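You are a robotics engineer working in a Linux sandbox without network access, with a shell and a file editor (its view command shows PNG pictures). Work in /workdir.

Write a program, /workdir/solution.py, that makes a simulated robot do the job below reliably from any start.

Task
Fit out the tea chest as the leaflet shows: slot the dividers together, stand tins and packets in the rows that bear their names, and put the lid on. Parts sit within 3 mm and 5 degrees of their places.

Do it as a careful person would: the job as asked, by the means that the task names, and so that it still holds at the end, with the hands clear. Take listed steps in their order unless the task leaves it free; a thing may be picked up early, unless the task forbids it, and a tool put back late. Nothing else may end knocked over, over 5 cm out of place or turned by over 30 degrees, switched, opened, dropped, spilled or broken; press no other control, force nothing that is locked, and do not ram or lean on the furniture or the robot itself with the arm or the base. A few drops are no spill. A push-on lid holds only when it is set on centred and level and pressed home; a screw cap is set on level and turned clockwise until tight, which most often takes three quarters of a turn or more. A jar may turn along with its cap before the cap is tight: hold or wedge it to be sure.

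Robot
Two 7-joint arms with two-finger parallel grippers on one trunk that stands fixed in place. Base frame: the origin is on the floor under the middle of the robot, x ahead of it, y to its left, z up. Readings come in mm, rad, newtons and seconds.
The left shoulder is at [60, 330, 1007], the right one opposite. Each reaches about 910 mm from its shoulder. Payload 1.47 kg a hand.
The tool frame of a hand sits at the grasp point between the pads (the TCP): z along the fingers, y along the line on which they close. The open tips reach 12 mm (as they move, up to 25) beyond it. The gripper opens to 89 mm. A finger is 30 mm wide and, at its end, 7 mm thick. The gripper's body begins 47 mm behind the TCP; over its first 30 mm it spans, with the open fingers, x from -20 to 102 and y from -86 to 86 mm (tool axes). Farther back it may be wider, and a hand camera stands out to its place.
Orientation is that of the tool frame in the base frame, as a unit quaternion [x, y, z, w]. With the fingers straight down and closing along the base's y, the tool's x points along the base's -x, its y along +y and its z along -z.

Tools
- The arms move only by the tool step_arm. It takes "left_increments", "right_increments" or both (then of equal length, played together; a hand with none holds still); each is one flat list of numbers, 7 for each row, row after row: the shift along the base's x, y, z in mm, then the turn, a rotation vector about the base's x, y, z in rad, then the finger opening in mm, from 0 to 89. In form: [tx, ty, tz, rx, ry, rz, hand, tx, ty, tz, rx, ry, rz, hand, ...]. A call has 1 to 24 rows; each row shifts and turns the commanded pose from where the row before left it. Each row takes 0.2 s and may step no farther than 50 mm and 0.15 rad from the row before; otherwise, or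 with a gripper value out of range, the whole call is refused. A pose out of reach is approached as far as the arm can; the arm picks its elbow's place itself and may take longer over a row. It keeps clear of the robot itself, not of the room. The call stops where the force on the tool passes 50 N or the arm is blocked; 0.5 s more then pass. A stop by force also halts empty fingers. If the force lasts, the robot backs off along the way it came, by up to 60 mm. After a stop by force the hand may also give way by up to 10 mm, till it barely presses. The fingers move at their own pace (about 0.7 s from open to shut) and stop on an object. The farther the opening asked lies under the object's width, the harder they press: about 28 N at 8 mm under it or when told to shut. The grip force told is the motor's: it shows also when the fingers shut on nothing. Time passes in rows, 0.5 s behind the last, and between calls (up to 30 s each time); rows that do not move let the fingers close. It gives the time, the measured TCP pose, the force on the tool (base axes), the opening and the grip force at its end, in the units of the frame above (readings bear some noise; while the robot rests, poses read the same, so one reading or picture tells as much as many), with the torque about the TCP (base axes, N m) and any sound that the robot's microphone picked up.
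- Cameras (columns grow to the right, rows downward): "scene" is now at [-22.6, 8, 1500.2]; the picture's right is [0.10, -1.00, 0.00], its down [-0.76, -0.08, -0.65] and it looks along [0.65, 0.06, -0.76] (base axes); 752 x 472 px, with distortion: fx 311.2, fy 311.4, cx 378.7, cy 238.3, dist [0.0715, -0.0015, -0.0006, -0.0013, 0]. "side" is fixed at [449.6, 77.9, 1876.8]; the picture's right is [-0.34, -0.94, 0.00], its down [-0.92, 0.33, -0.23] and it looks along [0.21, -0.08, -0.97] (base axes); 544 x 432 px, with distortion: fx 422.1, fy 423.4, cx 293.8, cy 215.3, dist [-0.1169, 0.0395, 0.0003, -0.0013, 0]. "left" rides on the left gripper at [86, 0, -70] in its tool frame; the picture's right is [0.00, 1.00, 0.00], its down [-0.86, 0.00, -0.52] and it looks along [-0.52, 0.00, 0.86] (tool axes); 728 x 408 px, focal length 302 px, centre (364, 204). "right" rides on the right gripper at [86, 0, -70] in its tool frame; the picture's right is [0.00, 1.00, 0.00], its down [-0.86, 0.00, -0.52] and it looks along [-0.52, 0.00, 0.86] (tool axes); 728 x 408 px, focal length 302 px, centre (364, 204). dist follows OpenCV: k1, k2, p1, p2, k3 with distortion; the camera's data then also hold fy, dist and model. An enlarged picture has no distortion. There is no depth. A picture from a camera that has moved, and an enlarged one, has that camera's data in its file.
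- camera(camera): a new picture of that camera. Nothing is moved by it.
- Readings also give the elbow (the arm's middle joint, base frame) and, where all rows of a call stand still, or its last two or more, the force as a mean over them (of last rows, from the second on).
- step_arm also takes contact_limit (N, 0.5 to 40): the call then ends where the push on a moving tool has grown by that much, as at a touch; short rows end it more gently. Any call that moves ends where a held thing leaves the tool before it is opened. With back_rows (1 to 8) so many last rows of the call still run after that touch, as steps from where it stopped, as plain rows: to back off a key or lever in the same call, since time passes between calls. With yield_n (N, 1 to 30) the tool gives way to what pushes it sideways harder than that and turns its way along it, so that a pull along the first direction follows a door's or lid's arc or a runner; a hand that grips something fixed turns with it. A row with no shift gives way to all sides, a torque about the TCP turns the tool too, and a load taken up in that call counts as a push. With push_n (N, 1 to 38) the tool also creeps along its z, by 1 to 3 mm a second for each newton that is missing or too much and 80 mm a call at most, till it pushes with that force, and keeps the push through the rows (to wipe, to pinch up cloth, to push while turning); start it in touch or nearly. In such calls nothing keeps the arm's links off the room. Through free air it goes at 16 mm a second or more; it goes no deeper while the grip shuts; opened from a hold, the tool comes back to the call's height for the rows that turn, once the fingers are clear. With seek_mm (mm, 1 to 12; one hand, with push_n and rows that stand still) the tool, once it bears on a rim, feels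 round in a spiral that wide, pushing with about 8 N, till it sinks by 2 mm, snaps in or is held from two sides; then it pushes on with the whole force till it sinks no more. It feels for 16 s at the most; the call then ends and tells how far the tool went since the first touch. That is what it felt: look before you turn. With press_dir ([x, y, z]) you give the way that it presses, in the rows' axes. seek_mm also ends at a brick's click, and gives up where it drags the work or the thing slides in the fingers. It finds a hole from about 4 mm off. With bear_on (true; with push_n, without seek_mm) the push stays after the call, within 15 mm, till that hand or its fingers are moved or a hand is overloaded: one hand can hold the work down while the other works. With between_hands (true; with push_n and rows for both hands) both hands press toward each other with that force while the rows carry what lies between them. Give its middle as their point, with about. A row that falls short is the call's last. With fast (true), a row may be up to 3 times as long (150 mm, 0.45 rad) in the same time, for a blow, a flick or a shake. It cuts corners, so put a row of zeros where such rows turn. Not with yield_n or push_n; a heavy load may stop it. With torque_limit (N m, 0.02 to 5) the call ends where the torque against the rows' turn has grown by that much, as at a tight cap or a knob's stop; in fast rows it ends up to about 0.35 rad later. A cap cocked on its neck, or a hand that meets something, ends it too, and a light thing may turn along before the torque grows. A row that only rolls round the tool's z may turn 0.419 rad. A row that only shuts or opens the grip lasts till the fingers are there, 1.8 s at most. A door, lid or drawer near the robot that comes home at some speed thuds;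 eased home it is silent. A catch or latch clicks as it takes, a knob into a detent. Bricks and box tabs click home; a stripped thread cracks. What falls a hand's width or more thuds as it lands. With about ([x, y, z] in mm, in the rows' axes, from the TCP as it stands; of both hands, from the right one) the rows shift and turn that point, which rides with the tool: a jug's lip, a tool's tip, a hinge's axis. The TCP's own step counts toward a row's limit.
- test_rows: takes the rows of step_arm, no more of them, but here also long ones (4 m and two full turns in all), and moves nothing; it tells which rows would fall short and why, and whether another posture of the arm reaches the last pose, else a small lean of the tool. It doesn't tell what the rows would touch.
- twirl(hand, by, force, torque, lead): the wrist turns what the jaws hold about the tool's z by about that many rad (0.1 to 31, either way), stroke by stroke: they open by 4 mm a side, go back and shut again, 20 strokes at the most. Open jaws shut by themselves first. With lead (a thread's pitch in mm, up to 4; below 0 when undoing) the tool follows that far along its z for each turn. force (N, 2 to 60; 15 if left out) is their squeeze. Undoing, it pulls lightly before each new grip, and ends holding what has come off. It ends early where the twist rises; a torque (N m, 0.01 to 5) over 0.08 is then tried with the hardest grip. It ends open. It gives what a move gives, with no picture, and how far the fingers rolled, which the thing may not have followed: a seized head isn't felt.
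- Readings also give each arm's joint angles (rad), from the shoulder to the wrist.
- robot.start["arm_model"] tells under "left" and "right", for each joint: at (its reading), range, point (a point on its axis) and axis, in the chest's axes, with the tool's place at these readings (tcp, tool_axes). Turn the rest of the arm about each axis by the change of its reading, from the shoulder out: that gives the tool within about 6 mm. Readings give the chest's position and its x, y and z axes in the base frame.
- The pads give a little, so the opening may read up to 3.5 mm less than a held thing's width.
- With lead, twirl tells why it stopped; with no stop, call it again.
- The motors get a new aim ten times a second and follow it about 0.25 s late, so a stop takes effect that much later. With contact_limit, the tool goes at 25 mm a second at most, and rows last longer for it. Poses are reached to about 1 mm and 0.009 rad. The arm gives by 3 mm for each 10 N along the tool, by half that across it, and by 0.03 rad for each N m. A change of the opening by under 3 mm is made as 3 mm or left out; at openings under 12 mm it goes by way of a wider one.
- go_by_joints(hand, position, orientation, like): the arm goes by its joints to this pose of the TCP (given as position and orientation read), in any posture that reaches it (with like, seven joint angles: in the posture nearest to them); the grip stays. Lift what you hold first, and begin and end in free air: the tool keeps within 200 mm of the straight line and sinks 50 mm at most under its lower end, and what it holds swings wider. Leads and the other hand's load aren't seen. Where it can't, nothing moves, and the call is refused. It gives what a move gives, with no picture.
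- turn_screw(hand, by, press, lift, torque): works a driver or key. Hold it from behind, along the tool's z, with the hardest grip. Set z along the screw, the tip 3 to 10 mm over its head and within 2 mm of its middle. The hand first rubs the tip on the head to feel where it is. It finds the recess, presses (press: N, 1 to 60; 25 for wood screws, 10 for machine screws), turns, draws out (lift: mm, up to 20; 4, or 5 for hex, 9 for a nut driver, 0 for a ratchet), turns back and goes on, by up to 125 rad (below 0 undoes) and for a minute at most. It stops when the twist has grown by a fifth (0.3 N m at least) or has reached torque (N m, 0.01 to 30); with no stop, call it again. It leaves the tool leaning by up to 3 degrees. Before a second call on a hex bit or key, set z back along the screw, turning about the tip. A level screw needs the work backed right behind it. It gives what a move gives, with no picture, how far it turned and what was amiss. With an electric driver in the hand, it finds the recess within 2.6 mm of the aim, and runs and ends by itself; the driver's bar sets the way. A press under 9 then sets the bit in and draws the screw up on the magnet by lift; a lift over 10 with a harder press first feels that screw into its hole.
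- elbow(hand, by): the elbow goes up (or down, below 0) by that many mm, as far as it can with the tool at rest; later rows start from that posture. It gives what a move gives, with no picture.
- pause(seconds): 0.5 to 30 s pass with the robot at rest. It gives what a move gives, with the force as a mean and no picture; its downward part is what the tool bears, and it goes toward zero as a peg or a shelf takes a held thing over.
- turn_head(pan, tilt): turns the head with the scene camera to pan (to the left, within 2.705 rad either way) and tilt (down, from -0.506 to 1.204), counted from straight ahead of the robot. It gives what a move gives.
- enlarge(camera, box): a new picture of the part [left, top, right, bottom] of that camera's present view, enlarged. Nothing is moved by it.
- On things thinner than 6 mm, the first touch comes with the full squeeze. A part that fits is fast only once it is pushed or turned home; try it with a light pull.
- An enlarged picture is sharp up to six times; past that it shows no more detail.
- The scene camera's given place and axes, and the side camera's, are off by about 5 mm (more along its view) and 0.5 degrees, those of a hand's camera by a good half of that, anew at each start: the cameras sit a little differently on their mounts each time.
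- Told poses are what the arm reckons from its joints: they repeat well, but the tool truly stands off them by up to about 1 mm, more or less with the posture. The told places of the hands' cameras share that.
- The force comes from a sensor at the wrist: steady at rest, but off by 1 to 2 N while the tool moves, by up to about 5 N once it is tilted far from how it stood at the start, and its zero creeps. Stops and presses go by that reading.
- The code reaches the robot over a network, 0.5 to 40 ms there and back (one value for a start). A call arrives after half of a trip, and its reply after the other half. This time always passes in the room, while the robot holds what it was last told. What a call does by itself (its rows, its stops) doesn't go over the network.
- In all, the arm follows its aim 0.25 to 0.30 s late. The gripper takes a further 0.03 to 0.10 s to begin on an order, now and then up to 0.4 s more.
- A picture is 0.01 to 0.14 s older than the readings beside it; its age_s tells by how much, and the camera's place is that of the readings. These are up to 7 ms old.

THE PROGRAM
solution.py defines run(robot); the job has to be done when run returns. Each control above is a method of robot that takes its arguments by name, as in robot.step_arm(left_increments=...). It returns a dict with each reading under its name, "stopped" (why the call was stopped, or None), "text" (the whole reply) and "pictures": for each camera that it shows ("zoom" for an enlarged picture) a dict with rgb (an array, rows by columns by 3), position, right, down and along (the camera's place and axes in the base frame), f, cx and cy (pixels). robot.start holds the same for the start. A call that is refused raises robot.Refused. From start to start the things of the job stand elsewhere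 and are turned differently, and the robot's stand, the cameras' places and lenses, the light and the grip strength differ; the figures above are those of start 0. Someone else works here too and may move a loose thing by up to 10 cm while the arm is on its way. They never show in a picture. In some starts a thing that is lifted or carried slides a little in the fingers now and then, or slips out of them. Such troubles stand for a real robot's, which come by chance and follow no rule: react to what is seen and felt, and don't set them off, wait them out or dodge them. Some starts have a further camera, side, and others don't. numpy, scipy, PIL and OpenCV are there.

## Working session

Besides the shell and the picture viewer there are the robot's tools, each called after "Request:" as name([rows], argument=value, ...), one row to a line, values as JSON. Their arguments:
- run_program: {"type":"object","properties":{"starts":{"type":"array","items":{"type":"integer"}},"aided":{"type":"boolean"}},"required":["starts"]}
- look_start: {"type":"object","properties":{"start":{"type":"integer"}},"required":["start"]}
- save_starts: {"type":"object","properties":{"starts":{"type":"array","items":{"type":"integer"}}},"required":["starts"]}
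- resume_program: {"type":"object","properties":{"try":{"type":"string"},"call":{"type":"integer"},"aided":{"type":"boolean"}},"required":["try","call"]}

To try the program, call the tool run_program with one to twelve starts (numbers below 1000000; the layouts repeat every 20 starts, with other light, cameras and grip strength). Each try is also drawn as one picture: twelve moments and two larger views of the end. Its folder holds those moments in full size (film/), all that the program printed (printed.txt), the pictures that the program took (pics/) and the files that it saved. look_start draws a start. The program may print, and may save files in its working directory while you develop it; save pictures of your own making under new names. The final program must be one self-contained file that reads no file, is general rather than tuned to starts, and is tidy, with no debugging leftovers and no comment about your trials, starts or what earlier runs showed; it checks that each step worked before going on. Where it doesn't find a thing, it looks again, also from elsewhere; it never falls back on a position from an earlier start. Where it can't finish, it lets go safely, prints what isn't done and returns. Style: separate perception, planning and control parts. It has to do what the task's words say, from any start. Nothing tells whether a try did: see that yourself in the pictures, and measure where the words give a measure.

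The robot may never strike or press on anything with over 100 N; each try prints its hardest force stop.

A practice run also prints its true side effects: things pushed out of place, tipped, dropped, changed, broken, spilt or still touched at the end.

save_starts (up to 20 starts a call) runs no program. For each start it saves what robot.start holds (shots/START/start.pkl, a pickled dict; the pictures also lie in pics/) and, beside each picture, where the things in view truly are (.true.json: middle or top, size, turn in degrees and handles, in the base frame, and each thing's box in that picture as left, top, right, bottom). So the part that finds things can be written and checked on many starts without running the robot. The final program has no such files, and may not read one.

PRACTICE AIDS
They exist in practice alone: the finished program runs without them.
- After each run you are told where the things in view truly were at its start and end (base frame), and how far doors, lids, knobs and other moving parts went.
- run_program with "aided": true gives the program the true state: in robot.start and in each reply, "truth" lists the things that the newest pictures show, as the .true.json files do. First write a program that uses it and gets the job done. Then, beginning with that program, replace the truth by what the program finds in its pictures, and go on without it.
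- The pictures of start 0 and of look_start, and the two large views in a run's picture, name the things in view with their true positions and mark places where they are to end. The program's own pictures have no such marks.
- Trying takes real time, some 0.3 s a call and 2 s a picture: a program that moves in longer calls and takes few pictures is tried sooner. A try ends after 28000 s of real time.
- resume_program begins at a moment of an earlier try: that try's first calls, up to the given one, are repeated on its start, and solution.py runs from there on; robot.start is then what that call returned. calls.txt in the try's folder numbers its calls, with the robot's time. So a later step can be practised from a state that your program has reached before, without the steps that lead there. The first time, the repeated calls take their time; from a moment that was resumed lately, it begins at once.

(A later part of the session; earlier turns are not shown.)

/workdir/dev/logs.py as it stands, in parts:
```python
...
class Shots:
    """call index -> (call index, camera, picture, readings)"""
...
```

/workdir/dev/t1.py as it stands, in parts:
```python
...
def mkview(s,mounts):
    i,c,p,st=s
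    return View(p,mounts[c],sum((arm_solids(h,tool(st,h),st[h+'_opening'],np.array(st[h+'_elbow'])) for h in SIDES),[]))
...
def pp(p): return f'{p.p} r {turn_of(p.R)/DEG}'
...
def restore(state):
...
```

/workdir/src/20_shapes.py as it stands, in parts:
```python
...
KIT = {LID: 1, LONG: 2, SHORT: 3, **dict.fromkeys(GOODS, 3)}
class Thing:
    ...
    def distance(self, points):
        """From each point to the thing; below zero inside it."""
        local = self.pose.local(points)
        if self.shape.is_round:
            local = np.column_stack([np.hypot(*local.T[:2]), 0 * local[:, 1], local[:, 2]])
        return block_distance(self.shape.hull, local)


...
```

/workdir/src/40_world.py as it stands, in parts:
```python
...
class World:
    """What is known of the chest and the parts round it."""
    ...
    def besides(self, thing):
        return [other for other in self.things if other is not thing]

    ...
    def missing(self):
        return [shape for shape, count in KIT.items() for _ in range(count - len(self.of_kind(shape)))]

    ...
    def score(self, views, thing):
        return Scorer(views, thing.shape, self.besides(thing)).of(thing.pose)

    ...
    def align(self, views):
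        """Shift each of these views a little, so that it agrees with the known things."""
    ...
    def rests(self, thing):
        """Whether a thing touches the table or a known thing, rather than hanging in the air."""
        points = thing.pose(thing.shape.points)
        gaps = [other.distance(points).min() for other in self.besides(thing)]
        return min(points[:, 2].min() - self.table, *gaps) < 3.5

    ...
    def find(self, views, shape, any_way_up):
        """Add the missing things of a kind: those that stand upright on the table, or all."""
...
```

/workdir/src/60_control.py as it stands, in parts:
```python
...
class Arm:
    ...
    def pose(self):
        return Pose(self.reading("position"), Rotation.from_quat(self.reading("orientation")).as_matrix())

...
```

```bash
cd /workdir; cat src/50_planning.py; cat dev/t22.py dev/t1.py dev/shim.py
```

```text
# ======================================================================================
# Planning: places, reach, grasps and ways
# ======================================================================================

REACH = 640.0                   # the longest span from shoulder to wrist that is planned for
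ELBOW_ROOM = 470.0              # how far to either side a wrist may go
HAUL = 100.0                    # the height over the table at which both hands carry a divider
DOWN = np.diag([1.0, -1.0, -1.0])


class Place:
    """Where the leaflet puts a part, in the chest's frame."""

    def __init__(self, shape, position, yaw=0.0):
        self.shape, self.local = shape, level_pose(position, yaw)
        self.attempts = 0

    def goals(self, chest):
        """The poses that fill the place, each with what it costs: words should face the front."""
        step = 180 if self.shape not in GOODS else 15 if self.shape.is_round else 90
        return [(self.pose(chest) @ level_pose((0, 0, 0), degrees * DEG),
                 40.0 * (self.shape in GOODS and degrees != 0)) for degrees in range(0, 360, step)]

    def pose(self, chest):
        return chest.pose @ self.local

    def nearest_goal(self, chest, pose):
        return min((goal for goal, _ in self.goals(chest)), key=lambda goal: length(pose.turn_to(goal)))

    def misfit(self, chest, thing):
        """How far a thing is from this place, as a share of what is allowed."""
        goal = self.nearest_goal(chest, thing.pose)
        turned = angle(goal.z, thing.pose.z) if self.shape.is_round else length(goal.turn_to(thing.pose))
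        return max(length(thing.pose.p - goal.p) / 3, turned / (5 * DEG))


def leaflet(rows):
    """The places in the order in which they are filled."""
    middle = FLOOR + LONG.half[2]
    places = [Place(LONG, (x, 0, middle), np.pi / 2) for x in (-CELL / 2, CELL / 2)]
    places += [Place(SHORT, (0, y, middle)) for y in (-CELL, 0, CELL)]
    places += [Place(shape, (x, ROWS[rows.index(shape)], FLOOR + shape.half[2]))
               for shape in GOODS for x in (CELL, 0, -CELL)]
    return places + [Place(LID, (0, 0, LEDGE))]


def tool_axes(azimuth, lean=0.0, roll=0.0):
    """Fingers down, camera toward an azimuth; leant toward that, then rolled about it (degrees)."""
    return turn(azimuth * DEG * Z) @ turn(roll * DEG * X) @ turn(-lean * DEG * Y) @ DOWN


def bearing(side, tool):
    return heading(tool.p - SHOULDER[side])


def swing_and_azimuth(tool, near):
    """A tool's tilt as a rotation vector, and the azimuth of its camera nearest to a given one."""
    swing = unit(np.cross(-Z, tool.z)) * angle(-Z, tool.z)
    return swing, near + (heading(turn(-swing) @ tool.x) - near + np.pi) % (2 * np.pi) - np.pi


def in_reach(side, tool):
    offset = tool.p - SHOULDER[side]
    along = offset @ tool.z
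    span = np.hypot(along - FLANGE, length(offset - along * tool.z) - 76)
    if span > REACH or abs(tool.p[1] - FLANGE * tool.z[1]) > ELBOW_ROOM:
        return False
    ahead = bearing(side, tool)
    swing, azimuth = swing_and_azimuth(tool, ahead)
    return length(swing) < 56 * DEG and abs(azimuth - ahead) < 150 * DEG


def between(side, start, end, pace, azimuth=None):
    """Poses from start to end, at most a pace apart; the wrist turns within its range."""
    swing_a, azimuth_a = swing_and_azimuth(start, bearing(side, start) if azimuth is None else azimuth)
    swing_b, azimuth_b = swing_and_azimuth(end, bearing(side, end))
    turning = np.hypot(length(swing_b - swing_a), azimuth_b - azimuth_a)
    count = int(np.ceil(max(length(end.p - start.p) / pace, turning / min(0.13, pace / 100), 1e-3)))
    return [Pose(start.p + share * (end.p - start.p), turn(swing_a + share * (swing_b - swing_a))
                 @ turn((azimuth_a + share * (azimuth_b - azimuth_a)) * Z) @ DOWN)
            for share in np.arange(1, count + 1) / count]


@functools.lru_cache(maxsize=None)
def hand_points(opening):
    return np.concatenate([box_surface(box, 7 if box[1, 2] > -20 else 18)[0]
                           for box in hand_blocks(opening)])


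def clearance(points, things, table):
    """The least distance from some points to the table and these things."""
    least = points[:, 2].min() - table
    for thing in things:
        corners = thing.corners
        near = ((points > corners.min(0) - 15) & (points < corners.max(0) + 15)).all(1)
        if near.any():
            least = min(least, thing.distance(points[near]).min())
    return least


class Grasp:
    """A way to hold a thing: the tool in the thing's frame as it closes, and once it holds it."""

    def __init__(self, closing, width, gaps, cost, holding=None):
        self.closing, self.width, self.cost = closing, width, cost
        self.openings = [round(width + gap) for gap in gaps]
        self.holding = holding or closing


def tool_at(tip, axes, opening):
    return Pose(np.asarray(tip) - fingertip(opening) * axes[:, 2], axes)


@functools.lru_cache(maxsize=None)
def goods_grasps(shape):
    """Across the top, with the fingers' lowest corners above the dividers once it is in its cell."""
    width, lowest = 2 * shape.half[0], 2 * LONG.half[2] + 2.5 - shape.half[2]
    grasps = []
    for azimuth in range(-180, 180, 15 if shape.is_round else 90):
        for lean in range(-54, 55, 3):
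            axes = tool_axes(azimuth, lean)
            uphill = axes[:, 0] * np.sign(lean)
            tip = lowest * Z + 15 * uphill[2] * Z + min(abs(lean) / 3, 5) * uphill * (1, 1, 0)
            cost = abs(lean - 6) + 8 * (lean < 0) + abs(azimuth) / 6
            grasps.append(Grasp(tool_at(tip, axes, width), width, (17, 11, 6), cost))
    return grasps


@functools.lru_cache(maxsize=None)
def divider_grasps(shape):
    """A pinch at the middle of the upper edge. Rolled, it tips the divider in its holders."""
    top, thickness = shape.half[2], 2 * shape.half[1]
    grasps = []
    for azimuth, lean, roll in itertools.product((0, 180), (15, 10, 0, 25), range(-40, 41, 2)):
        axes, depth = tool_axes(azimuth, lean, roll), 12 - min(abs(roll) / 10, 3)
        facing_sign = np.sign(axes[1, 2]) or 1.0
        tipped = turn(facing_sign * min(abs(roll), 11) * DEG * X)
        foot = np.array([0, 0.6 * facing_sign * (roll != 0), -top])
        near = foot + tipped @ (0, -facing_sign * thickness / 2, 2 * top - depth)
        far = foot + tipped @ (0, facing_sign * thickness / 2, 2 * top)
        tip = near + axes[:, 1] * ((far - near) @ axes[:, 1]) / 2
        holding = tool_at((0, 0, top - depth), tool_axes(azimuth, lean), thickness)
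        cost = abs(roll) + abs(lean - 14) / 2
        grasps.append(Grasp(tool_at(tip, axes, thickness), thickness, (16, 12, 8), cost, holding))
    return grasps


@functools.lru_cache(maxsize=None)
def lid_grasps(_):
    """By the head of the knob."""
    width = 2 * KNOB[1]
    return [Grasp(tool_at((KNOB[0] - 12) * Z, tool_axes(azimuth, lean), width), width, (27,), abs(lean - 10))
            for azimuth in range(-180, 180, 30) for lean in range(-20, 31, 5)]


def grasps_of(shape):
    return (goods_grasps if shape in GOODS else divider_grasps if shape in DIVIDERS else lid_grasps)(shape)


def all_round_grasps(thing):
    """Across any two opposite faces of a tin or packet, however it lies."""
    shape = thing.shape
    sides = [turn(azimuth * DEG * Z) for azimuth in range(0, 360, 20 if shape.is_round else 90)]
    ends = [turn(side * np.pi / 2 * X) for side in (-1, 1)]
    for frame, lean in itertools.product(sides + ends, range(0, 360, 9)):
        axes, by_ends = frame @ tool_axes(0, lean), abs(frame[2, 1]) > 0.5
        width = 2 * shape.half[2 if by_ends else 0]
        _, slant, pointing = (thing.pose.R @ axes)[2]
        for depth in (8, -2, -10) if pointing < -0.55 else ():
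            # On a tin's round side the pads have to cover a part of the line where it is widest.
            if by_ends or not shape.is_round or (5 - depth) * abs(np.tan(lean * DEG)) < 12:
                cost = 40 * (1 + pointing) + 60 * abs(slant) + 8 - depth
                yield Grasp(tool_at(depth * axes[:, 2], axes, width), width, (17, 11, 6), cost)


@functools.lru_cache(maxsize=None)
def edge_grasps(shape):
    """Across the width of a divider that lies flat, with room for the other hand at its middle."""
    half_length, half_thickness, half_width = shape.half
    pinches = np.concatenate([grasp.holding(hand_points(22)) for grasp in divider_grasps(shape) if grasp.cost < 1])
    grasps = []
    for x, face, azimuth, lean in itertools.product((-110, -85, -52, 52, 85, 110), (-1, 1), (0, 180), range(-40, 41, 8)):
        frame = turn(face * np.pi / 2 * X)
        for roll, depth in itertools.product((0, -8, 8, -16, 16, -24, 24), (-0.9, 3, 7, 11)):
            axes = tool_axes(azimuth, lean, roll)
            corner, side = 15 * np.sign(axes[2, 0].round(3)) * axes[:, 0], half_width * abs(axes[2, 1])
            tool = tool_at(frame @ (corner + (x, 0, side - half_thickness - depth)), frame @ axes, 2 * half_width)
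            if abs(x) < half_length - 8 and 2 * side < depth + 3:
                grasps.append(Grasp(tool, 2 * half_width, (16, 10), 2 * abs(lean) + 3 * abs(roll) - 3 * depth))
    near = pinches[pinches[:, 2] < 110]
    return [grasp for grasp in grasps if block_distance(hand_blocks(44), grasp.closing.local(near)).min() > 4]


class Transfer:
    """A planned move of a thing: which arm, how it holds it, and where it takes it."""

    def __init__(self, thing, side, grasp, opening, goal, cost):
        self.thing, self.side, self.grasp, self.opening = thing, side, grasp, opening
        self.goal, self.cost = goal, cost
        self.place = None               # the place that the goal fills, if any

    @property
    def tool(self):
        return self.thing.pose @ self.grasp.closing

    @property
    def vantage(self):
        """From where the hand looks at the thing before it is taken."""
        return hover_over(self.thing, self.tool, self.opening)


class Haul(Transfer):
    """A move of a divider between both shut hands. The clamp gives their poses in its frame."""

    def __init__(self, thing, clamp, goal):
        super().__init__(thing, "left", Grasp(clamp["left"], 0, (), 0), 60, goal, 0)
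        self.clamp = clamp

    @property
    def vantage(self):
        return Pose(self.thing.pose.p + (-80, 0, 110), tool_axes(0, 35))


def hover_over(thing, tool, opening):
    """The tool raised, and drawn back as it points, till the fingers are over the thing."""
    way = unit(Z - (thing.shape in DIVIDERS) * tool.z * 3)
    lowest = tool(hand_points(opening))[:, 2].min()
    return tool + way * (thing.corners[:, 2].max() + 8 - lowest) / way[2]


def free_opening(world, thing, side, grasp):
    """The widest opening with which the hand gets round a thing untouched, or None."""
    tool, others = thing.pose @ grasp.closing, world.besides(thing)
    for opening in grasp.openings:
        hover = hover_over(thing, tool, opening)
        poses = [tool.toward(hover, share) for share in (0, 0.5, 1)]
        if in_reach(side, hover) and all(
                clearance(pose(hand_points(opening)), others, world.table) > 2 for pose in poses):
            return opening
    return None


def wrist_turn(side, tool):
    """How far the hand's camera is turned from the way the arm points."""
    ahead = bearing(side, tool)
    return abs(swing_and_azimuth(tool, ahead)[1] - ahead)


def plan_transfer(world, thing, grasps, goals_for, sides=tuple(SIDES)):
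    """The best way to bring a thing to a goal, or None. goals_for(side, grasp) lists (pose, cost)."""
    options = []
    for grasp, side in itertools.product(grasps, sides):
        tool = thing.pose @ grasp.closing
        if in_reach(side, tool):
            cost = grasp.cost + 2 * wrist_turn(side, tool)
            cost += 20 * (side != ("right" if thing.shape in GOODS else "left"))
            cost += 15 * sum(length(tool.p - miss.p) < 8 and length(tool.turn_to(miss)) < 10 * DEG
                             for miss in world.misses)
            options += [(cost + extra, side, grasp, goal) for goal, extra in goals_for(side, grasp)]
    openings, others = {}, world.besides(thing)
    for cost, side, grasp, goal in sorted(options, key=lambda option: option[0]):
        tool = goal @ grasp.holding
        if openings.get((side, grasp), 0) is None or not (in_reach(side, tool) and in_reach(side, tool + 60 * Z)):
            continue
        if (side, grasp) not in openings:
            openings[side, grasp] = free_opening(world, thing, side, grasp)
        if openings[side, grasp] and clearance(tool(hand_points(grasp.openings[-1])), others, world.table) > 1.5:
            return Transfer(thing, side, grasp, openings[side, grasp], goal, cost)
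    return None


def plan_placing(world, things, places, sides=tuple(SIDES)):
    """The best transfer of one of these things to one of these places, or None."""
    plans = []
    for thing, place in itertools.product(things, places):
        if thing.shape is not place.shape or thing.pose.z[2] < (0.8 if thing.shape in GOODS else 0.55):
            continue
        loose = [other for other in world.besides(thing) if other.shape in KIT and not other.seated]
        if clearance(place.pose(world.chest)(thing.shape.core), loose, -np.inf) < 10:
            continue
        goals = [(goal, cost + 2 * length(thing.pose.turn_to(goal))) for goal, cost in place.goals(world.chest)]
        plan = plan_transfer(world, thing, grasps_of(thing.shape), lambda *_: goals, sides)
        if plan:
            plan.place = place
            plans.append(plan)
    return min(plans, key=lambda plan: plan.cost + length(plan.thing.pose.p - plan.goal.p) / 30, default=None)


def plan_righting(world, thing):
    """Set a tin or packet on a free spot: upright, or else lying with its top toward the arm."""
    others = [other for other in world.besides(thing) if other.shape is not HOLDER]
    rooms = [(min(other.distance(home.pose.p[None])[0] for other in others), home.pose.p)
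             for home in world.homes if home.shape in GOODS]
    spots = sorted(((p[0] / 20 - min(room, 70), *p[:2]) for room, p in rooms if room > 40))[:4]

    def goals_for(side, grasp):
        tool = grasp.holding
        first = Z if abs(tool.y[2]) < 0.5 else X
        for up in (sign * axis for sign in (-1, 1) for axis in (first, np.cross(tool.y, first))):
            if up[2] < -0.5 or up @ tool.z > -0.58:
                continue
            for azimuth, (spot_cost, x, y) in itertools.product(range(-120, 121, 30), spots):
                R = turn(azimuth * DEG * Z) @ axes_from(up, tool.x).T
                height = thing.shape.half[2 if up[2] > 0.5 else 0]
                goal = Pose((x, y, world.table + height), R)
                cost = 40 * (1 + up @ tool.z) + abs(azimuth) / 15 + spot_cost / 3
                if up[2] > 0.5:
                    yield goal, cost
                elif length(goal.p - thing.pose.p) > 30:
                    yield goal, cost + 150 + 60 * angle(goal.z, (SHOULDER[side] - goal.p) * (1, 1, 0))

    return plan_transfer(world, thing, all_round_grasps(thing), goals_for)


def plan_handing_over(world, thing):
    """Take a fallen divider by its edges and hold it aslant, its top edge toward the other hand."""
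    meeting = world.chest.pose.p + (-70, 0, 135)

    def goals_for(side, grasp):
        for yaw, half_turn in itertools.product((0, -25, 25), (0, np.pi)):
            goal = Pose(meeting, turn(yaw * DEG * Z) @ turn(SIDES[side] * np.pi / 4 * X) @ turn(half_turn * Z))
            yield goal, abs(yaw) / 3 + 8 * wrist_turn(side, goal @ grasp.holding)

    return plan_transfer(world, thing, edge_grasps(thing.shape), goals_for)


def clamping_pose(world, thing, side):
    """Where a shut hand stands just off its own end of a fallen divider, in that one's frame; or None."""
    out = thing.pose.x * np.copysign(1, thing.pose.x[1] * SIDES[side])
    frame = Pose(thing.pose.p + (thing.shape.half[0] + 18) * out, axes_from(np.cross(out, np.cross(Z, out)), out))
    across = frame.local(thing.pose.p + thing.pose.z) - frame.local(thing.pose.p)
    options = itertools.product((7, 4, 1, -1), (0, -4, 4, -8, 8), (0, 6, 12), range(-40, 41, 3))
    for depth, aside, lean, roll in sorted(options, key=lambda o: abs(o[3]) / 3 + o[2] + abs(o[1]) - 2 * o[0]):
        axes = tool_axes(0, lean, roll)
        tool = frame @ tool_at(aside * across + depth * axes[:, 2], axes, 0)
        poses = [tool.toward(hover_over(thing, tool, 0), share) for share in (0, 0.5, 1)]
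        if in_reach(side, tool) and in_reach(side, tool + HAUL * Z) and all(
                clearance(pose(hand_points(0)), world.besides(thing), world.table) > 0.6 for pose in poses):
            return thing.pose.inverse() @ tool
    return None


def plan_hauling(world, thing):
    """Carry a divider between both hands on to the lid, where one hand can take it by its edges."""
    clamp = {side: clamping_pose(world, thing, side) for side in SIDES}
    lids = [lid for lid in world.of_kind(LID) if not world.astray(lid)]
    if not lids or not all(clamp.values()):
        return None
    along = np.copysign(1, thing.pose.x[1]) * Y
    level = thing.pose.turned(unit(np.cross(thing.pose.x, along)) * angle(thing.pose.x, along)).R
    flat = axes_from(np.copysign(1, level[0, 2]) * X, along)
    spots = [lids[0].pose((x, y, LID.half[2])) for x in range(-80, 81, 20) for y in range(-110, 111, 20)]
    for R, spot in itertools.product((flat, level), sorted(spots, key=length)):
        goal = Pose(spot + (rest_height(thing.shape, R) + 1) * Z, R)
        tools = {side: goal @ tool for side, tool in clamp.items()}
        points = np.concatenate([goal(thing.shape.points), *(tool(hand_points(0)) for tool in tools.values())])
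        if length(goal.p - thing.pose.p) > 50 and all(in_reach(*pair) for pair in tools.items()) and clearance(
                points + 8 * Z, world.besides(thing), world.table) > 0:
            return Haul(thing, clamp, goal)
    return None


def plan_rescue(world, thing):
    """A transfer after which a thing that can't go to its place at once is better placed for it."""
    if thing.shape in GOODS:
        return plan_righting(world, thing)
    if thing.shape in DIVIDERS:
        return plan_handing_over(world, thing) or plan_hauling(world, thing)
    poses = [home.pose.turned(yaw * Z) for home in world.homes if home.shape is LID for yaw in (0, np.pi)]
    goals = [(pose, 20 * length(thing.pose.turn_to(pose))) for pose in poses]
    return plan_transfer(world, thing, lid_grasps(LID), lambda *_: goals)


def way_over(side, start, end, points, things, table, margin):
    """Corners of a way up, across and down that keeps points of the tool frame clear."""
    lowest = min(start.p[2], end.p[2])
    for height in np.arange(lowest, lowest + 240, 4):
        corners = [pose + max(height - pose.p[2], 0) * Z for pose in (start, end)]
        poses = [corners[0], *between(side, *corners, 14)[:-1]]
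        if all(clearance(pose(points), things, table) > margin for pose in poses):
            break
    return [*corners, end]
# offline thorough surveys: true and false scores
exec(open('/workdir/dev/t1.py').read())
np.set_printoptions(precision=0)
def one(a):
    run,last=a
    S=Shots(run); idx=[i for i in S.at if i<=last][-9:]
    if [S.at[i][0] for i in idx]!=['scene']*3+['left']*2+['right']*2+['scene']*2: return
    W,m=restore(S.log[idx[-1]][2]['state']); views=[mkview(S[i],m) for i in idx]
    W.align([v for v,i in zip(views,idx) if S.at[i][0]!='scene'])
    truth={(t['name'],tuple(t['centre']),t['tilt']) for i in idx for t in S.log[i][2].get('truth',[])}
    rate=World.rate; seen=[]
    def r(w,*a): o=rate(w,*a); seen.append(o); return o
    World.rate=r; out=f'{run}:{last}'
    for shape in KIT:
        if shape not in W.missing(): continue
        seen.clear(); n=len(W.things); W.find(views,shape,True); new=W.things[n:]
        for t in new:
            s=next(s for s,u in seen if u is t); d=min([(length(t.pose.p-c),tilt) for nm,c,tilt in truth if nm==shape.name],default=(99,0))
            out+=f' | {shape.name[:5]} {s:.2f} {t.pose.p} tilt {angle(t.pose.z,Z)/DEG:.0f}/{d[1]} err {d[0]:.0f}'
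        bad=max([s for s,t in seen if all(length(t.pose.p-u.pose.p)>45 for u in new) and W.rests(t) and not W.overlaps(t)],default=0)
        out+=f' false {bad:.2f}'+f' MISSING {shape.name}'*(shape in W.missing())
    World.rate=rate; print(out,flush=True)
if __name__=='__main__':
    import multiprocessing as mp
    cv2.setNumThreads(1); cases=[]
    for f in sorted(glob.glob('/workdir/runs/*/log.pkl')):
        r=f.split('/')[-2]
        if sys.argv[1]<=r[:3]<=sys.argv[2]:
            log=load(r); prev=None
            for i in range(1,len(log)-1):
                if [l[0] for l in log[i-2:i+1]]==['go_by_joints','enlarge','enlarge'] and i>14 and 'state' in log[i][2] and len(log[i][2]['state']['things'])>15 and log[i+1][0]!='zzz' and log[i-3][0]=='camera':
                    names=sorted(t[0] for t in log[i][2]['state']['things'])
                    if names!=prev or i-pi>16: cases.append((r,i))
                    prev,pi=names,i
    print(len(cases),flush=True)
    mp.Pool(2).map(one,cases,1)
import sys,time; sys.path.insert(0,'/workdir/dev')
from logs import *
import glob
exec(''.join(open(f).read() for f in sorted(glob.glob('/workdir/src/*.py'))))
np.set_printoptions(precision=2,suppress=True,linewidth=170)
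def tool(st,h): return Pose(st[h+'_position'],Rotation.from_quat(st[h+'_orientation']).as_matrix())
def mkview(s,mounts):
    i,c,p,st=s
    return View(p,mounts[c],sum((arm_solids(h,tool(st,h),st[h+'_opening'],np.array(st[h+'_elbow'])) for h in SIDES),[]))
def overlay(v,things,allthings=None,scale=1,robot=False):
    im=cv2.resize(v.rgb,None,fx=scale,fy=scale,interpolation=cv2.INTER_CUBIC)
    if robot:
        m=np.isfinite(v.depth_map([]))[:v.size[1],:v.size[0]]; m=cv2.resize(m.astype(np.uint8),None,fx=scale,fy=scale)>0; im[m]=im[m]//2+np.uint8([0,0,100])
    for t in things:
        r=edge_residuals(v,t,allthings or things,1.0)
        if r is None: continue
        for u,w in zip(v.project(r[0]),r[3]): cv2.circle(im,tuple(((u*scale-.5)*16).astype(int)),12,(0,255,0) if w>0 else (255,0,255),-1,cv2.LINE_AA,4)
    return im
def pp(p): return f'{p.p} r {turn_of(p.R)/DEG}'
SHAPES={s.name:s for s in (CHEST,HOLDER,*KIT)}
def restore(state):
    mounts={'scene':Mount(6,.6),'left':Mount(3,.35),'right':Mount(3,.35)}
    for k,g in state.get('gains',{}).items(): mounts[k].gains=np.float32(g)
    for k in mounts: mounts[k].value=state['mounts'][k]
    things=[]
    for n,p,R,h,*rest in state['things']:
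        things.append(Thing(SHAPES[n],Pose(p,R))); things[-1].held=h; things[-1].seated=bool(rest and rest[0])
    W=World(things[0]); W.things=things; W.table=state.get('table',W.table); W.rows=GOODS; W.homes=[Thing(SHAPES[n],Pose(p,R)) for n,p,R in state.get('homes',[])]
    return W,mounts

# ---- development shim: records every call and reply ----
import pickle as _pk, time as _tm, traceback as _tb
np.set_printoptions(precision=1, suppress=True, linewidth=220)
_out = None; _rec = None; _job = None
def _P(*a):
    if _out: print(f'[{len(_rec.log) - 1}]', *a, file=_out, flush=True)
class _Rec:
    def __init__(s, robot):
        s._r = robot; s.start = robot.start; s.Refused = robot.Refused; s.log = [('start', {}, {k: v for k, v in robot.start.items() if k != 'pictures'})]; s.truth = robot.start.get('truth'); s.t = 0
    def __getattr__(s, name):
        f = getattr(s._r, name)
        def call(**kw):
            try: r = f(**kw)
            except s.Refused as e:
                s.log.append((name, kw, 'REFUSED ' + str(e))); _P('REFUSED', name, e); raise
            s.truth = r.get('truth', s.truth); s.t = r.get('time_s', s.t)
            q = dict(r)
            if q.get('pictures'):
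                q['pictures'] = {k: dict(v, rgb=None) for k, v in q['pictures'].items()}
            if _job and _job.lookout.world:
                w = _job.lookout.world
                q['state'] = dict(things=[(t.shape.name, t.pose.p.copy(), t.pose.R.copy(), t.held, t.seated) for t in w.things], mounts={k: m.value.copy() for k, m in _job.rig.mounts.items()}, table=w.table, gains={k: m.gains.tolist() for k, m in _job.rig.mounts.items()}, homes=[(t.shape.name, t.pose.p.tolist(), t.pose.R.tolist()) for t in w.homes])
            s.log.append((name, kw, q)); return r
        return call
def _truth(thing):
    c = [t for t in _rec.truth or [] if t['name'] == thing.shape.name]
    if not c: return ''
    t = min(c, key=lambda t: length(t['centre'] - thing.pose.p))
    return f"| true-est {t['centre'] - thing.pose.p} yaw {t['yaw']} tilt {t['tilt']}" if length(t['centre'] - thing.pose.p) < 60 else '| no truth near'
def _pp(p):
    return f'{p.p} yaw {heading(p.x) / DEG:.1f} up {np.arcsin(np.clip(p.z[:2], -1, 1)) / DEG}' + ('' if p.z[2] > .7 else f' Z {p.z[2]:.2f}')
def _wrap(cls, name, before=None, after=None):
    if not hasattr(cls, name): return
    raw = cls.__dict__[name]; static = isinstance(raw, staticmethod); f = raw.__func__ if static else raw
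    def g(*a, **k):
        if before: before(*a, **k)
        try: r = f(*a, **k)
        except Trouble as e:
            if not getattr(e, 'told', 0): e.told = 1; _P('TROUBLE', e)
            raise
        if after: after(r, *a, **k)
        return r
    setattr(cls, name, staticmethod(g) if static else g)
_wrap(World, 'track', after=lambda r, w, views, guess, *a, **k: _P(f'  track {guess.thing.shape.name[:6]} n{len(views)} {r:.2f} {_pp(guess.thing.pose)} d {guess.value[:3]} {guess.value[3:] / DEG}', _truth(guess.thing)))
_wrap(World, 'calibrate', after=lambda r, w, views: _P('calibrate', len(r), _pp(w.chest.pose), [(v.mount.value[:3], v.mount.value[3:] * 1e3) for v in views[::2]]))
_wrap(Arm, 'send', after=lambda r, arm, steps, *a, **k: _P(f'    {arm.side[0]} t{_rec.t:.0f} n{len(steps)} {np.sum(steps, 0)[:3]} -> {arm.pose.p} F {arm.force} op {arm.opening}', 'TOUCH' * bool(r), (f'load {_pp(arm.load.pose)} {_truth(arm.load)}') if arm.load else ''))
_wrap(Job, 'next_transfer', after=lambda r, j: _P('PLAN', r.thing.shape.name, _pp(r.thing.pose), r.side, f'cost {r.cost:.0f} w {r.grasp.width} op {r.opening} toolz {r.tool.z * 100} ->', 'place' if r.place else 'rescue', _pp(r.goal), f'cpu {_tm.process_time():.0f}'))
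_wrap(Job, 'carry_out', after=lambda r, j, plan: _P('FILLED', plan.thing.shape.name, 'misfit', round(min(place.misfit(j.world.chest, plan.thing) for place in j.places if place.shape is plan.thing.shape), 2)))
_wrap(World, 'find', before=lambda w, *a, **k: setattr(w, '_n', len(w.things)), after=lambda r, w, views, shape, any_way_up: [_P('FOUND', t.shape.name, _pp(t.pose), _truth(t)) for t in w.things[w._n:] if any_way_up])
for _n in ('enter', 'push_home', 'approach', 'put_down'):
    _wrap(Hands, _n, after=lambda r, *a, _n=_n, **k: _P(_n, r))
_wrap(Lookout, 'survey', before=lambda *a, **k: _P('SURVEY'), after=lambda r, l, *a, **k: _P('SURVEYED missing', [s.name for s in l.world.missing()], f'cpu {_tm.process_time():.0f}'))
def _setjob(r, j, robot):
    global _job; _job = j
_wrap(Job, '__init__', after=_setjob)
_RESUME = None
def _resume(job):
    st, readings = _RESUME; shapes = {s.name: s for s in (CHEST, HOLDER, *KIT)}; things = []
    for n, p, R, held, seated in st['things']:
        things.append(Thing(shapes[n], Pose(p, R))); things[-1].seated = seated
    w = World(things[0]); w.things = things; w.table = st['table']; w.rows = GOODS; w.homes = [Thing(shapes[n], Pose(p, R)) for n, p, R in st['homes']]
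    for k, m in job.rig.mounts.items(): m.value = np.array(st['mounts'][k]); m.gains = np.float32(st['gains'].get(k, (1, 1, 1)))
    job.lookout.world = job.world = w; job.hands = Hands(job.rig, job.lookout); job.places = leaflet(w.rows)
    job.rig.turn_head(0.0, 0.8)
    for place in job.places[:5]:
        t = job.occupant(place)
        if t: t.pose, t.seated = place.nearest_goal(w.chest, t.pose), True
    if _THEN: exec(_THEN, globals(), locals())
_run = run
def run(robot):
    global _out, _rec
    _rec = _Rec(robot)
    if _RESUME: _rec.start = {**_RESUME[1], **robot.start}; Job.begin = _resume
    _out = open('notes.txt', 'w')
    try: _run(_rec)
    except BaseException: print(_tb.format_exc()[-1500:])
    finally:
        _pk.dump(_rec.log, open('log.pkl', 'wb')); print('calls', len(_rec.log), 'pics', sum(l[0] in ('camera', 'enlarge') for l in _rec.log), 'cpu', round(_tm.process_time()), 'sim', _rec.t)
```

```bash
cd /workdir; cat src/20_shapes.py; ls runs | tail -20
```

```text
# ======================================================================================
# Shapes: the parts of the kit and the robot's own body
# ======================================================================================

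# Colours as (hue in degrees, hue tolerance, least saturation).
COLOURS = {"blue": (222, 24, 0.25), "green": (115, 45, 0.28),
           "yellow": (46, 11, 0.70), "red": (0, 11, 0.58),
           "pale wood": (35, 9, 0.30), "red wood": (18, 9, 0.45)}

BOARD_TINT = np.array([1.32, 1.0, 0.665])     # red, green and blue of the board under the kit

CELL = 66.0                     # pitch of the chest's cells
FLOOR = 8.0                     # heights over the chest's underside
LEDGE = 15.0
RIM = 34.0
INNER = (96.0, 129.0)           # half sizes of the chest's inside
OUTER = (112.0, 145.0)          # half sizes of its base, and of the lid
STRIP = (-99.0, 27.0)           # the rows' colour strips on the front wall: x, half length
ROWS = CELL * np.array([1.5, 0.5, -0.5, -1.5])
KNOB = (70.0, 13.5)             # the head of the lid's knob: height over the lid's foot, radius


def block(x, y, z):
    """A box as its low and high corner. Each side is a range, or a half size."""
    spans = [sorted(s) if np.ndim(s) else (-s, s) for s in (x, y, z)]
    return np.array(spans, float).T


def block_distance(blocks, points):
    out = np.maximum(blocks[:, None, 0] - points, points - blocks[:, None, 1])
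    return (np.linalg.norm(np.maximum(out, 0), axis=2) + np.minimum(out.max(2), 0)).min(0)


def rectangle(hx, hy, cx=0.0, cy=0.0):
    return np.array([(-hx, -hy), (hx, -hy), (hx, hy), (-hx, hy)]) + (cx, cy)


def circle(radius, corners=36):
    angles = np.arange(corners) * 2 * np.pi / corners
    return radius / np.cos(np.pi / corners) * np.column_stack([np.cos(angles), np.sin(angles)])


def outward(outline):
    """The outward normals of the sides of an anticlockwise outline."""
    sides = unit(np.roll(outline, -1, 0) - outline)
    return np.column_stack([sides[:, 1], -sides[:, 0], np.zeros(len(sides))])


def loop(outline, z, face=None, side=1):
    """Edges round an outline at height z, between its sides and a level face.

    An edge is (start, end, normal, other normal, seen only as a silhouette).
    """
    corners = np.column_stack([outline, np.full(len(outline), z)])
    return [(a, b, side * n if side else face, side * n if face is None else face, False)
            for a, b, n in zip(corners, np.roll(corners, -1, 0), outward(outline))]


def uprights(outline, low, high, smooth=False):
    normals = outward(outline)
    return [(np.array([*c, low]), np.array([*c, high]), n, m, smooth)
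            for c, n, m in zip(outline, normals, np.roll(normals, 1, 0))]


def prism(outline, half):
    return loop(outline, half, Z) + loop(outline, -half, -Z) + uprights(outline, -half, half)


def box_surface(box, spacing, share=1.0):
    """Points on the faces of a box, and their normals."""
    middle, half = box.mean(0), (box[1] - box[0]) / 2
    ticks = [np.linspace(-share * h, share * h, int(np.ceil(2 * h / spacing)) + 1) for h in half]
    faces = [(middle + point, side * np.eye(3)[k]) for k in range(3) for side in (-1, 1)
             for point in itertools.product(*ticks[:k], [side * half[k]], *ticks[k + 1:])]
    return tuple(map(np.array, zip(*faces)))


class Shape:
    """A kind of part: points along its edges, solid blocks and, maybe, a coloured skin."""

    def __init__(self, name, half, edges, blocks=None, colour=None, is_round=False):
        self.name, self.half, self.colour, self.is_round = name, np.array(half), colour, is_round
        self.blocks = np.array([block(*half)] if blocks is None else blocks)
        self.hull, self.convex = self.blocks, blocks is None
        self.radius = length(self.half)
        self.corners = np.array(list(itertools.product(
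            *zip(self.blocks[:, 0].min(0), self.blocks[:, 1].max(0)))))
        self.core = np.concatenate([box_surface(box.mean(0) + 0.65 * (box - box.mean(0)), 12)[0]
                                    for box in self.blocks])
        rows = []
        for start, end, normal, other, smooth in edges:
            size = length(end - start)
            count = max(1, round(size / (10 if smooth else np.clip(size / 35, 2.5, 6.0))))
            rows += [(start + (end - start) * (i + 0.5) / count, unit(end - start),
                      normal, other, smooth) for i in range(count)]
        rows = [rows[i] for i in np.random.default_rng(0).permutation(len(rows))]
        self.points, self.along, self.normal, self.other, self.smooth = map(np.array, zip(*rows))
        if is_round:
            ring = np.column_stack([unit(circle(1, 12)), np.zeros(12)])
            self.skin = np.concatenate([ring * 23 + h * half[2] * Z for h in (-0.3, 0.45, 0.75)]
                                       + [ring * r + half[2] * Z for r in (11, 17)])
            self.skin_normal = np.concatenate([ring] * 3 + [np.tile(Z, (24, 1))])
        elif colour:
            self.skin, self.skin_normal = box_surface(block(*half), 16, 0.75)


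def make_chest():
    ix, iy = INNER
    edges = (loop(rectangle(ix, iy), RIM, Z, -1) + loop(rectangle(ix, iy), FLOOR, None, -1)
             + loop(rectangle(ix + 6, iy + 6), RIM, Z) + loop(rectangle(ix + 8, iy + 8), RIM - 2, Z)
             + loop(rectangle(ix + 8, iy + 8), LEDGE) + loop(rectangle(*OUTER), LEDGE, Z)
             + loop(rectangle(*OUTER), 0) + uprights(rectangle(*OUTER), 0, LEDGE))
    blocks = [block(*OUTER, (0, FLOOR))]
    guides = []
    for side in (-1, 1):
        for width, top in ((6, RIM), (8, RIM - 2), (16, LEDGE)):
            blocks += [block((side * ix, side * (ix + width)), iy + width, (0, top)),
                       block(ix + width, (side * iy, side * (iy + width)), (0, top))]
        for x in (-39, -27, 27, 39):
            edges += loop(rectangle(1, 2, x, side * (iy - 2)), RIM, Z, 0)
            guides.append(block((x - 1, x + 1), (side * (iy - 4), side * iy), (0, RIM)))
    for y in ROWS:
        edges += loop(rectangle(3, STRIP[1], STRIP[0], y), RIM, Z, 0)
    chest = Shape("chest", (*OUTER, RIM), edges, blocks)
    chest.hull = np.array(blocks + guides)
    return chest


def make_lid():
    ox, oy = OUTER
    top, wall = 49.5, 7.0
    edges = (loop(rectangle(ox, oy), top, Z) + loop(rectangle(ox - wall, oy - wall), top, Z, -1)
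             + loop(rectangle(ox, oy), 0) + loop(rectangle(ox - wall, oy - wall), 0, None, -1)
             + uprights(rectangle(ox, oy), 0, top))
    blocks = [block(KNOB[1], KNOB[1], (KNOB[0] - 5, KNOB[0] + 5))]
    for side in (-1, 1):
        blocks += [block((side * (ox - wall), side * ox), oy, (0, top)),
                   block(ox, (side * (oy - wall), side * oy), (0, top))]
    lid = Shape("lid", (ox, oy, top), edges, blocks)
    lid.hull = np.array(blocks + [block(ox, oy, (top - 3, top))])      # with its clear pane
    return lid


def make_divider(name, colour, half_length, slots, slot_side, flare):
    """A board along x, 6 thick and 28 high, slotted half way from its upper or lower side."""
    half_slot, half_height = 3.4, 14.0
    outline = [(-half_length, half_height), (-half_length, -half_height)]
    for x in slots:
        notch = [(half_slot + flare, -half_height), (half_slot, 2 * flare - half_height)]
        notch = notch[:2 if flare else 1] + [(half_slot, 0)]
        outline += [(x - u, v) for u, v in notch] + [(x + u, v) for u, v in notch[::-1]]
    outline += [(half_length, -half_height), (half_length, half_height)]
    stand = turn(-slot_side * np.pi / 2 * X)
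    edges = [(*(stand @ v for v in edge[:4]), False) for edge in prism(np.array(outline), 3.0)]
    ends = [-half_length, *(x + s * half_slot for x in slots for s in (-1, 1)), half_length]
    blocks = [block(half_length, 3, (0, -slot_side * half_height))]
    blocks += [block(span, 3, half_height) for span in zip(ends[::2], ends[1::2])]
    return Shape(name, (half_length, 3.0, half_height), edges, blocks, colour)


def band(outline, half_height):
    """The edges of the printed band near the foot of a tin or packet."""
    return loop(outline, -0.64 * half_height) + loop(outline, -0.44 * half_height)


def make_tin(name, colour, height):
    top, rim, body = height / 2, circle(23.4), circle(23.0)
    edges = (loop(rim, top - 0.5, Z) + loop(circle(19.9), top, Z, 0) + loop(rim, 0.7 - top, -Z)
             + uprights(body, -top, top, smooth=True) + band(body, top))
    return Shape(name, (23.5, 23.5, top), edges, colour=colour, is_round=True)


def make_packet(name, colour):
    edges = prism(rectangle(21.7, 21.7), 24.7) + band(rectangle(22, 22), 25)
    return Shape(name, (22.0, 22.0, 25.0), edges, colour=colour)


CHEST = make_chest()
LID = make_lid()
LONG = make_divider("long divider", "pale wood", 128.5, (-CELL, 0, CELL), 1, 1.6)
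SHORT = make_divider("short divider", "red wood", 95.2, (-CELL / 2, CELL / 2), -1, 0)
HOLDER = Shape("holder", (7.0, 9.6, 5.0), prism(rectangle(7, 9.6), 5),
               [block(7, (3.6, 9.6), 5), block(7, (-9.6, -3.6), 5)])
GOODS = (make_tin("milk tin", "blue", 48), make_tin("cocoa tin", "green", 52),
         make_packet("tea packet", "yellow"), make_packet("sugar packet", "red"))
DIVIDERS = (LONG, SHORT)
KIT = {LID: 1, LONG: 2, SHORT: 3, **dict.fromkeys(GOODS, 3)}


class Thing:
    """A part and where it is."""

    def __init__(self, shape, pose):
        self.shape, self.pose = shape, pose
        self.held = False               # in a hand
        self.seated = False             # slotted home, and so a part of the chest

    @property
    def solid(self):
        return self.pose, self.shape.blocks

    @property
    def corners(self):
        return self.pose(self.shape.corners)

    def distance(self, points):
        """From each point to the thing; below zero inside it."""
        local = self.pose.local(points)
        if self.shape.is_round:
            local = np.column_stack([np.hypot(*local.T[:2]), 0 * local[:, 1], local[:, 2]])
        return block_distance(self.shape.hull, local)


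SIDES = {"left": 1, "right": -1}
SHOULDER = {side: np.array([60.0, 330.0 * sign, 1007.0]) for side, sign in SIDES.items()}
FLANGE = 247.0                  # how far behind the TCP the wrist begins
EYE = Pose((86.4, 0.0, -70.4), axes_from((-0.518, 0, 0.855), Y))    # hand camera, tool frame


def fingertip(opening):
    """How far the finger tips reach beyond the TCP."""
    return float(np.sqrt(55.0 ** 2 - (opening / 2 - 8.6) ** 2) - 29.9)


def hand_blocks(opening):
    """Fingers, gripper body, camera and wrist, in the tool frame."""
    tip, gap = fingertip(opening), opening / 2
    blocks = [block(20, 58 + 0.63 * gap, (-77, -47)), block(42, 64, (-250, -77)),
              block((70, 104), 20, (-104, -56)), block((-72, 80), 25, (-175, -104))]
    for side in (-1, 1):
        blocks += [block(half, (side * gap, side * (gap + out)), (back, tip - front)) for half, out, back, front in (
            (15, 7, tip - 41, 0), (9, 13, tip - 41, 8), (16, 19, -47, 39), (12, 31, -47, 45), (12, 55 - gap / 4, -47, 54))]
    return np.array(blocks)


def arm_solids(side, tool, opening, elbow):
    """The hand and, roughly, the links of an arm as solids."""
    flange = tool((0, 0, -FLANGE))
    wrist = flange + 76 * unit(np.cross(tool.z, np.cross(SHOULDER[side] - flange, tool.z)))
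    solids = [(tool, hand_blocks(opening))]
    for a, b, width in ((SHOULDER[side], elbow, 55), (elbow, wrist, 58), (wrist, flange, 48)):
        link = Pose((a + b) / 2, axes_from(b - a, np.cross(b - a, Z) + 1e-3 * Y))
        solids.append((link, block(width, width, length(b - a) / 2 + 35)[None]))
    return solids

025_start122
025_start123
025_start124
025_start125
026_start124
026_start126
026_start127
026_start128
026_start129
026_start130
026_start131
026_start132
026_start133
026_start134
027_start135
027_start136
027_start137
027_start138
027_start139
027_start140
```

```bash
cd /workdir; cat > dev/t25.py <<'E'
# why is a good candidate rejected?
exec(open('/workdir/dev/t22.py').read().split("if __name__")[0])
np.set_printoptions(precision=1)
def why(run,last):
    S=Shots(run); idx=[i for i in S.at if i<=last][-9:]
    print([ (i,S.at[i][0]) for i in idx])
    W,m=restore(S.log[idx[-1]][2]['state']); views=[mkview(S[i],m) for i in idx]
    W.align([v for v,i in zip(views,idx) if S.at[i][0]!='scene'])
    truth={(t['name'],tuple(t['centre']),t['tilt'],t['yaw']) for i in idx for t in S.log[i][2].get('truth',[])}
    rate=World.rate; seen=[]
    def r(w,*a): o=rate(w,*a); seen.append(o); return o
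    World.rate=r
    print('chest',pp(W.chest.pose), W.score(views,W.chest))
    for shape in KIT:
        if shape not in W.missing(): continue
        seen.clear(); n=len(W.things); W.find(views,shape,True); W.things=W.things[:n]
        print(shape.name,[t for t in truth if t[0]==shape.name])
        for s,t in sorted(seen,key=lambda a:-a[0])[:4]:
            ov=[(o.shape.name,round((a.distance(b.pose(b.shape.core))<-.5).mean(),3)) for o in W.besides(t) for a,b in ((o,t),(t,o)) if (a.distance(b.pose(b.shape.core))<-.5).mean()>0]
            pts=t.pose(t.shape.points)
            print(f'  {s:.2f}',t.pose.p,'z',t.pose.z,'rests',W.rests(t),sorted((round(o.distance(pts).min(),1),o.shape.name) for o in W.besides(t))[:3],ov)
    World.rate=rate
    return W,views,seen
if __name__=='__main__':
    for a in sys.argv[1:]:
        r,c=a.split(':'); why(r,int(c))
E
python3 dev/t25.py 027_start138:312 027_start138:550 027_start135:533 027_start135:682
```

```text
[(297, 'right'), (299, 'scene'), (300, 'scene'), (302, 'left'), (304, 'left'), (307, 'right'), (309, 'right'), (311, 'scene'), (312, 'scene')]
chest [669.   39.4 728. ] r [-0.  -0.   0.1] 0.7510579846280835
milk tin [('milk tin', (684.0, -312.0, 752.0), 0, -90.0), ('milk tin', (740.0, -52.0, 759.0), 90, -179.0), ('milk tin', (735.0, 138.0, 760.0), 0, -89.0)]
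  0.70 [740.1 -50.7 759.8] z [-0.  1. -0.] rests True [(np.float64(-2.9), 'short divider'), (np.float64(-0.4), 'chest'), (np.float64(11.3), 'long divider')] [('short divider', np.float64(0.097))]
  0.70 [740.1 -50.7 759.8] z [-0.  1. -0.] rests True [(np.float64(-3.0), 'short divider'), (np.float64(-0.4), 'chest'), (np.float64(11.3), 'long divider')] [('short divider', np.float64(0.097))]
  0.45 [739.9 -41.9 760. ] z [ 0. -1.  0.] rests True [(np.float64(-3.0), 'short divider'), (np.float64(0.3), 'chest'), (np.float64(10.7), 'long divider')] [('short divider', np.float64(0.167)), ('short divider', np.float64(0.193))]
  0.24 [739.7 -55.1 763.7] z [-0.1  0.9  0.4] rests True [(np.float64(-3.5), 'chest'), (np.float64(-2.9), 'short divider'), (np.float64(10.0), 'long divider')] [('short divider', np.float64(0.031))]
[(535, 'right'), (537, 'scene'), (538, 'scene'), (540, 'left'), (542, 'left'), (545, 'right'), (547, 'right'), (549, 'scene'), (550, 'scene')]
chest [670.6  44.8 727.9] r [-0.  -0.   1.2] 0.7345882785881401
milk tin [('milk tin', (744.0, -45.0, 759.0), 90, -177.0), ('milk tin', (735.0, 145.0, 760.0), 0, -88.0), ('milk tin', (669.0, 145.0, 760.0), 0, -89.0)]
  0.72 [743.8 -43.9 759.2] z [-0.  1. -0.] rests True [(np.float64(-3.0), 'short divider'), (np.float64(-0.9), 'chest'), (np.float64(11.5), 'long divider')] [('short divider', np.float64(0.114))]
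  0.71 [743.8 -43.9 759.2] z [-0.  1. -0.] rests True [(np.float64(-2.9), 'short divider'), (np.float64(-1.0), 'chest'), (np.float64(11.4), 'long divider')] [('short divider', np.float64(0.114))]
  0.46 [743.3 -35.  759.1] z [ 0. -1.  0.] rests True [(np.float64(-2.7), 'short divider'), (np.float64(-0.3), 'chest'), (np.float64(11.0), 'long divider')] [('short divider', np.float64(0.167)), ('short divider', np.float64(0.193))]
  0.24 [740.5 -53.6 788.1] z [ 0.   0.9 -0.3] rests False [(np.float64(10.1), 'chest'), (np.float64(12.6), 'short divider'), (np.float64(13.3), 'long divider')] []
[(518, 'right'), (520, 'scene'), (521, 'scene'), (523, 'left'), (525, 'left'), (528, 'right'), (530, 'right'), (532, 'scene'), (533, 'scene')]
chest [668.3  39.8 728. ] r [ 0.  -0.  -0.2] 0.7145301137651716
milk tin [('milk tin', (599.0, -52.0, 759.0), 90, -3.0), ('milk tin', (685.0, -314.0, 751.0), 90, -89.0), ('milk tin', (735.0, 140.0, 760.0), 0, -90.0)]
  0.33 [606.2 -64.9 773. ] z [ 0.   1.  -0.1] rests True [(np.float64(-0.9), 'chest'), (np.float64(3.4), 'long divider'), (np.float64(12.5), 'short divider')] []
  0.29 [594.2 -69.1 755.3] z [-0.   0.9 -0.3] rests True [(np.float64(-4.0), 'chest'), (np.float64(11.1), 'short divider'), (np.float64(14.0), 'long divider')] [('chest', np.float64(0.012))]
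  0.22 [603.1 -57.4 760. ] z [-0.9  0.1  0.3] rests True [(np.float64(-3.9), 'chest'), (np.float64(1.2), 'long divider'), (np.float64(3.2), 'short divider')] [('chest', np.float64(0.001))]
  0.22 [590.3 -35.2 764.7] z [ 0.9  0.  -0.4] rests True [(np.float64(-3.9), 'chest'), (np.float64(-2.6), 'short divider'), (np.float64(14.3), 'long divider')] [('chest', np.float64(0.104)), ('chest', np.float64(0.012)), ('short divider', np.float64(0.152))]
[(667, 'right'), (669, 'scene'), (670, 'scene'), (672, 'left'), (674, 'left'), (677, 'right'), (679, 'right'), (681, 'scene'), (682, 'scene')]
chest [668.4  39.8 728. ] r [-0.  -0.  -0.2] 0.6931135535179936
milk tin [('milk tin', (735.0, 140.0, 760.0), 0, -90.0), ('milk tin', (682.0, -308.0, 752.0), 90, -86.0), ('milk tin', (596.0, -51.0, 759.0), 90, -2.0)]
  0.75 [595.9 -49.9 759.7] z [ 0.  1. -0.] rests True [(np.float64(-3.0), 'short divider'), (np.float64(-0.2), 'chest'), (np.float64(9.7), 'tea packet')] [('short divider', np.float64(0.107))]
  0.75 [595.9 -49.9 759.7] z [ 0.  1. -0.] rests True [(np.float64(-3.0), 'short divider'), (np.float64(-0.2), 'chest'), (np.float64(9.7), 'tea packet')] [('short divider', np.float64(0.107))]
  0.54 [595.6 -48.8 758.7] z [-0. -1.  0.] rests True [(np.float64(-3.0), 'short divider'), (np.float64(-1.1), 'chest'), (np.float64(9.4), 'tea packet')] [('short divider', np.float64(0.107))]
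  0.51 [588.8 -48.9 747.3] z [ 0.  1. -0.] rests True [(np.float64(-4.6), 'chest'), (np.float64(-2.8), 'short divider'), (np.float64(9.0), 'tea packet')] [('chest', np.float64(0.333)), ('chest', np.float64(0.023)), ('short divider', np.float64(0.086))]
```

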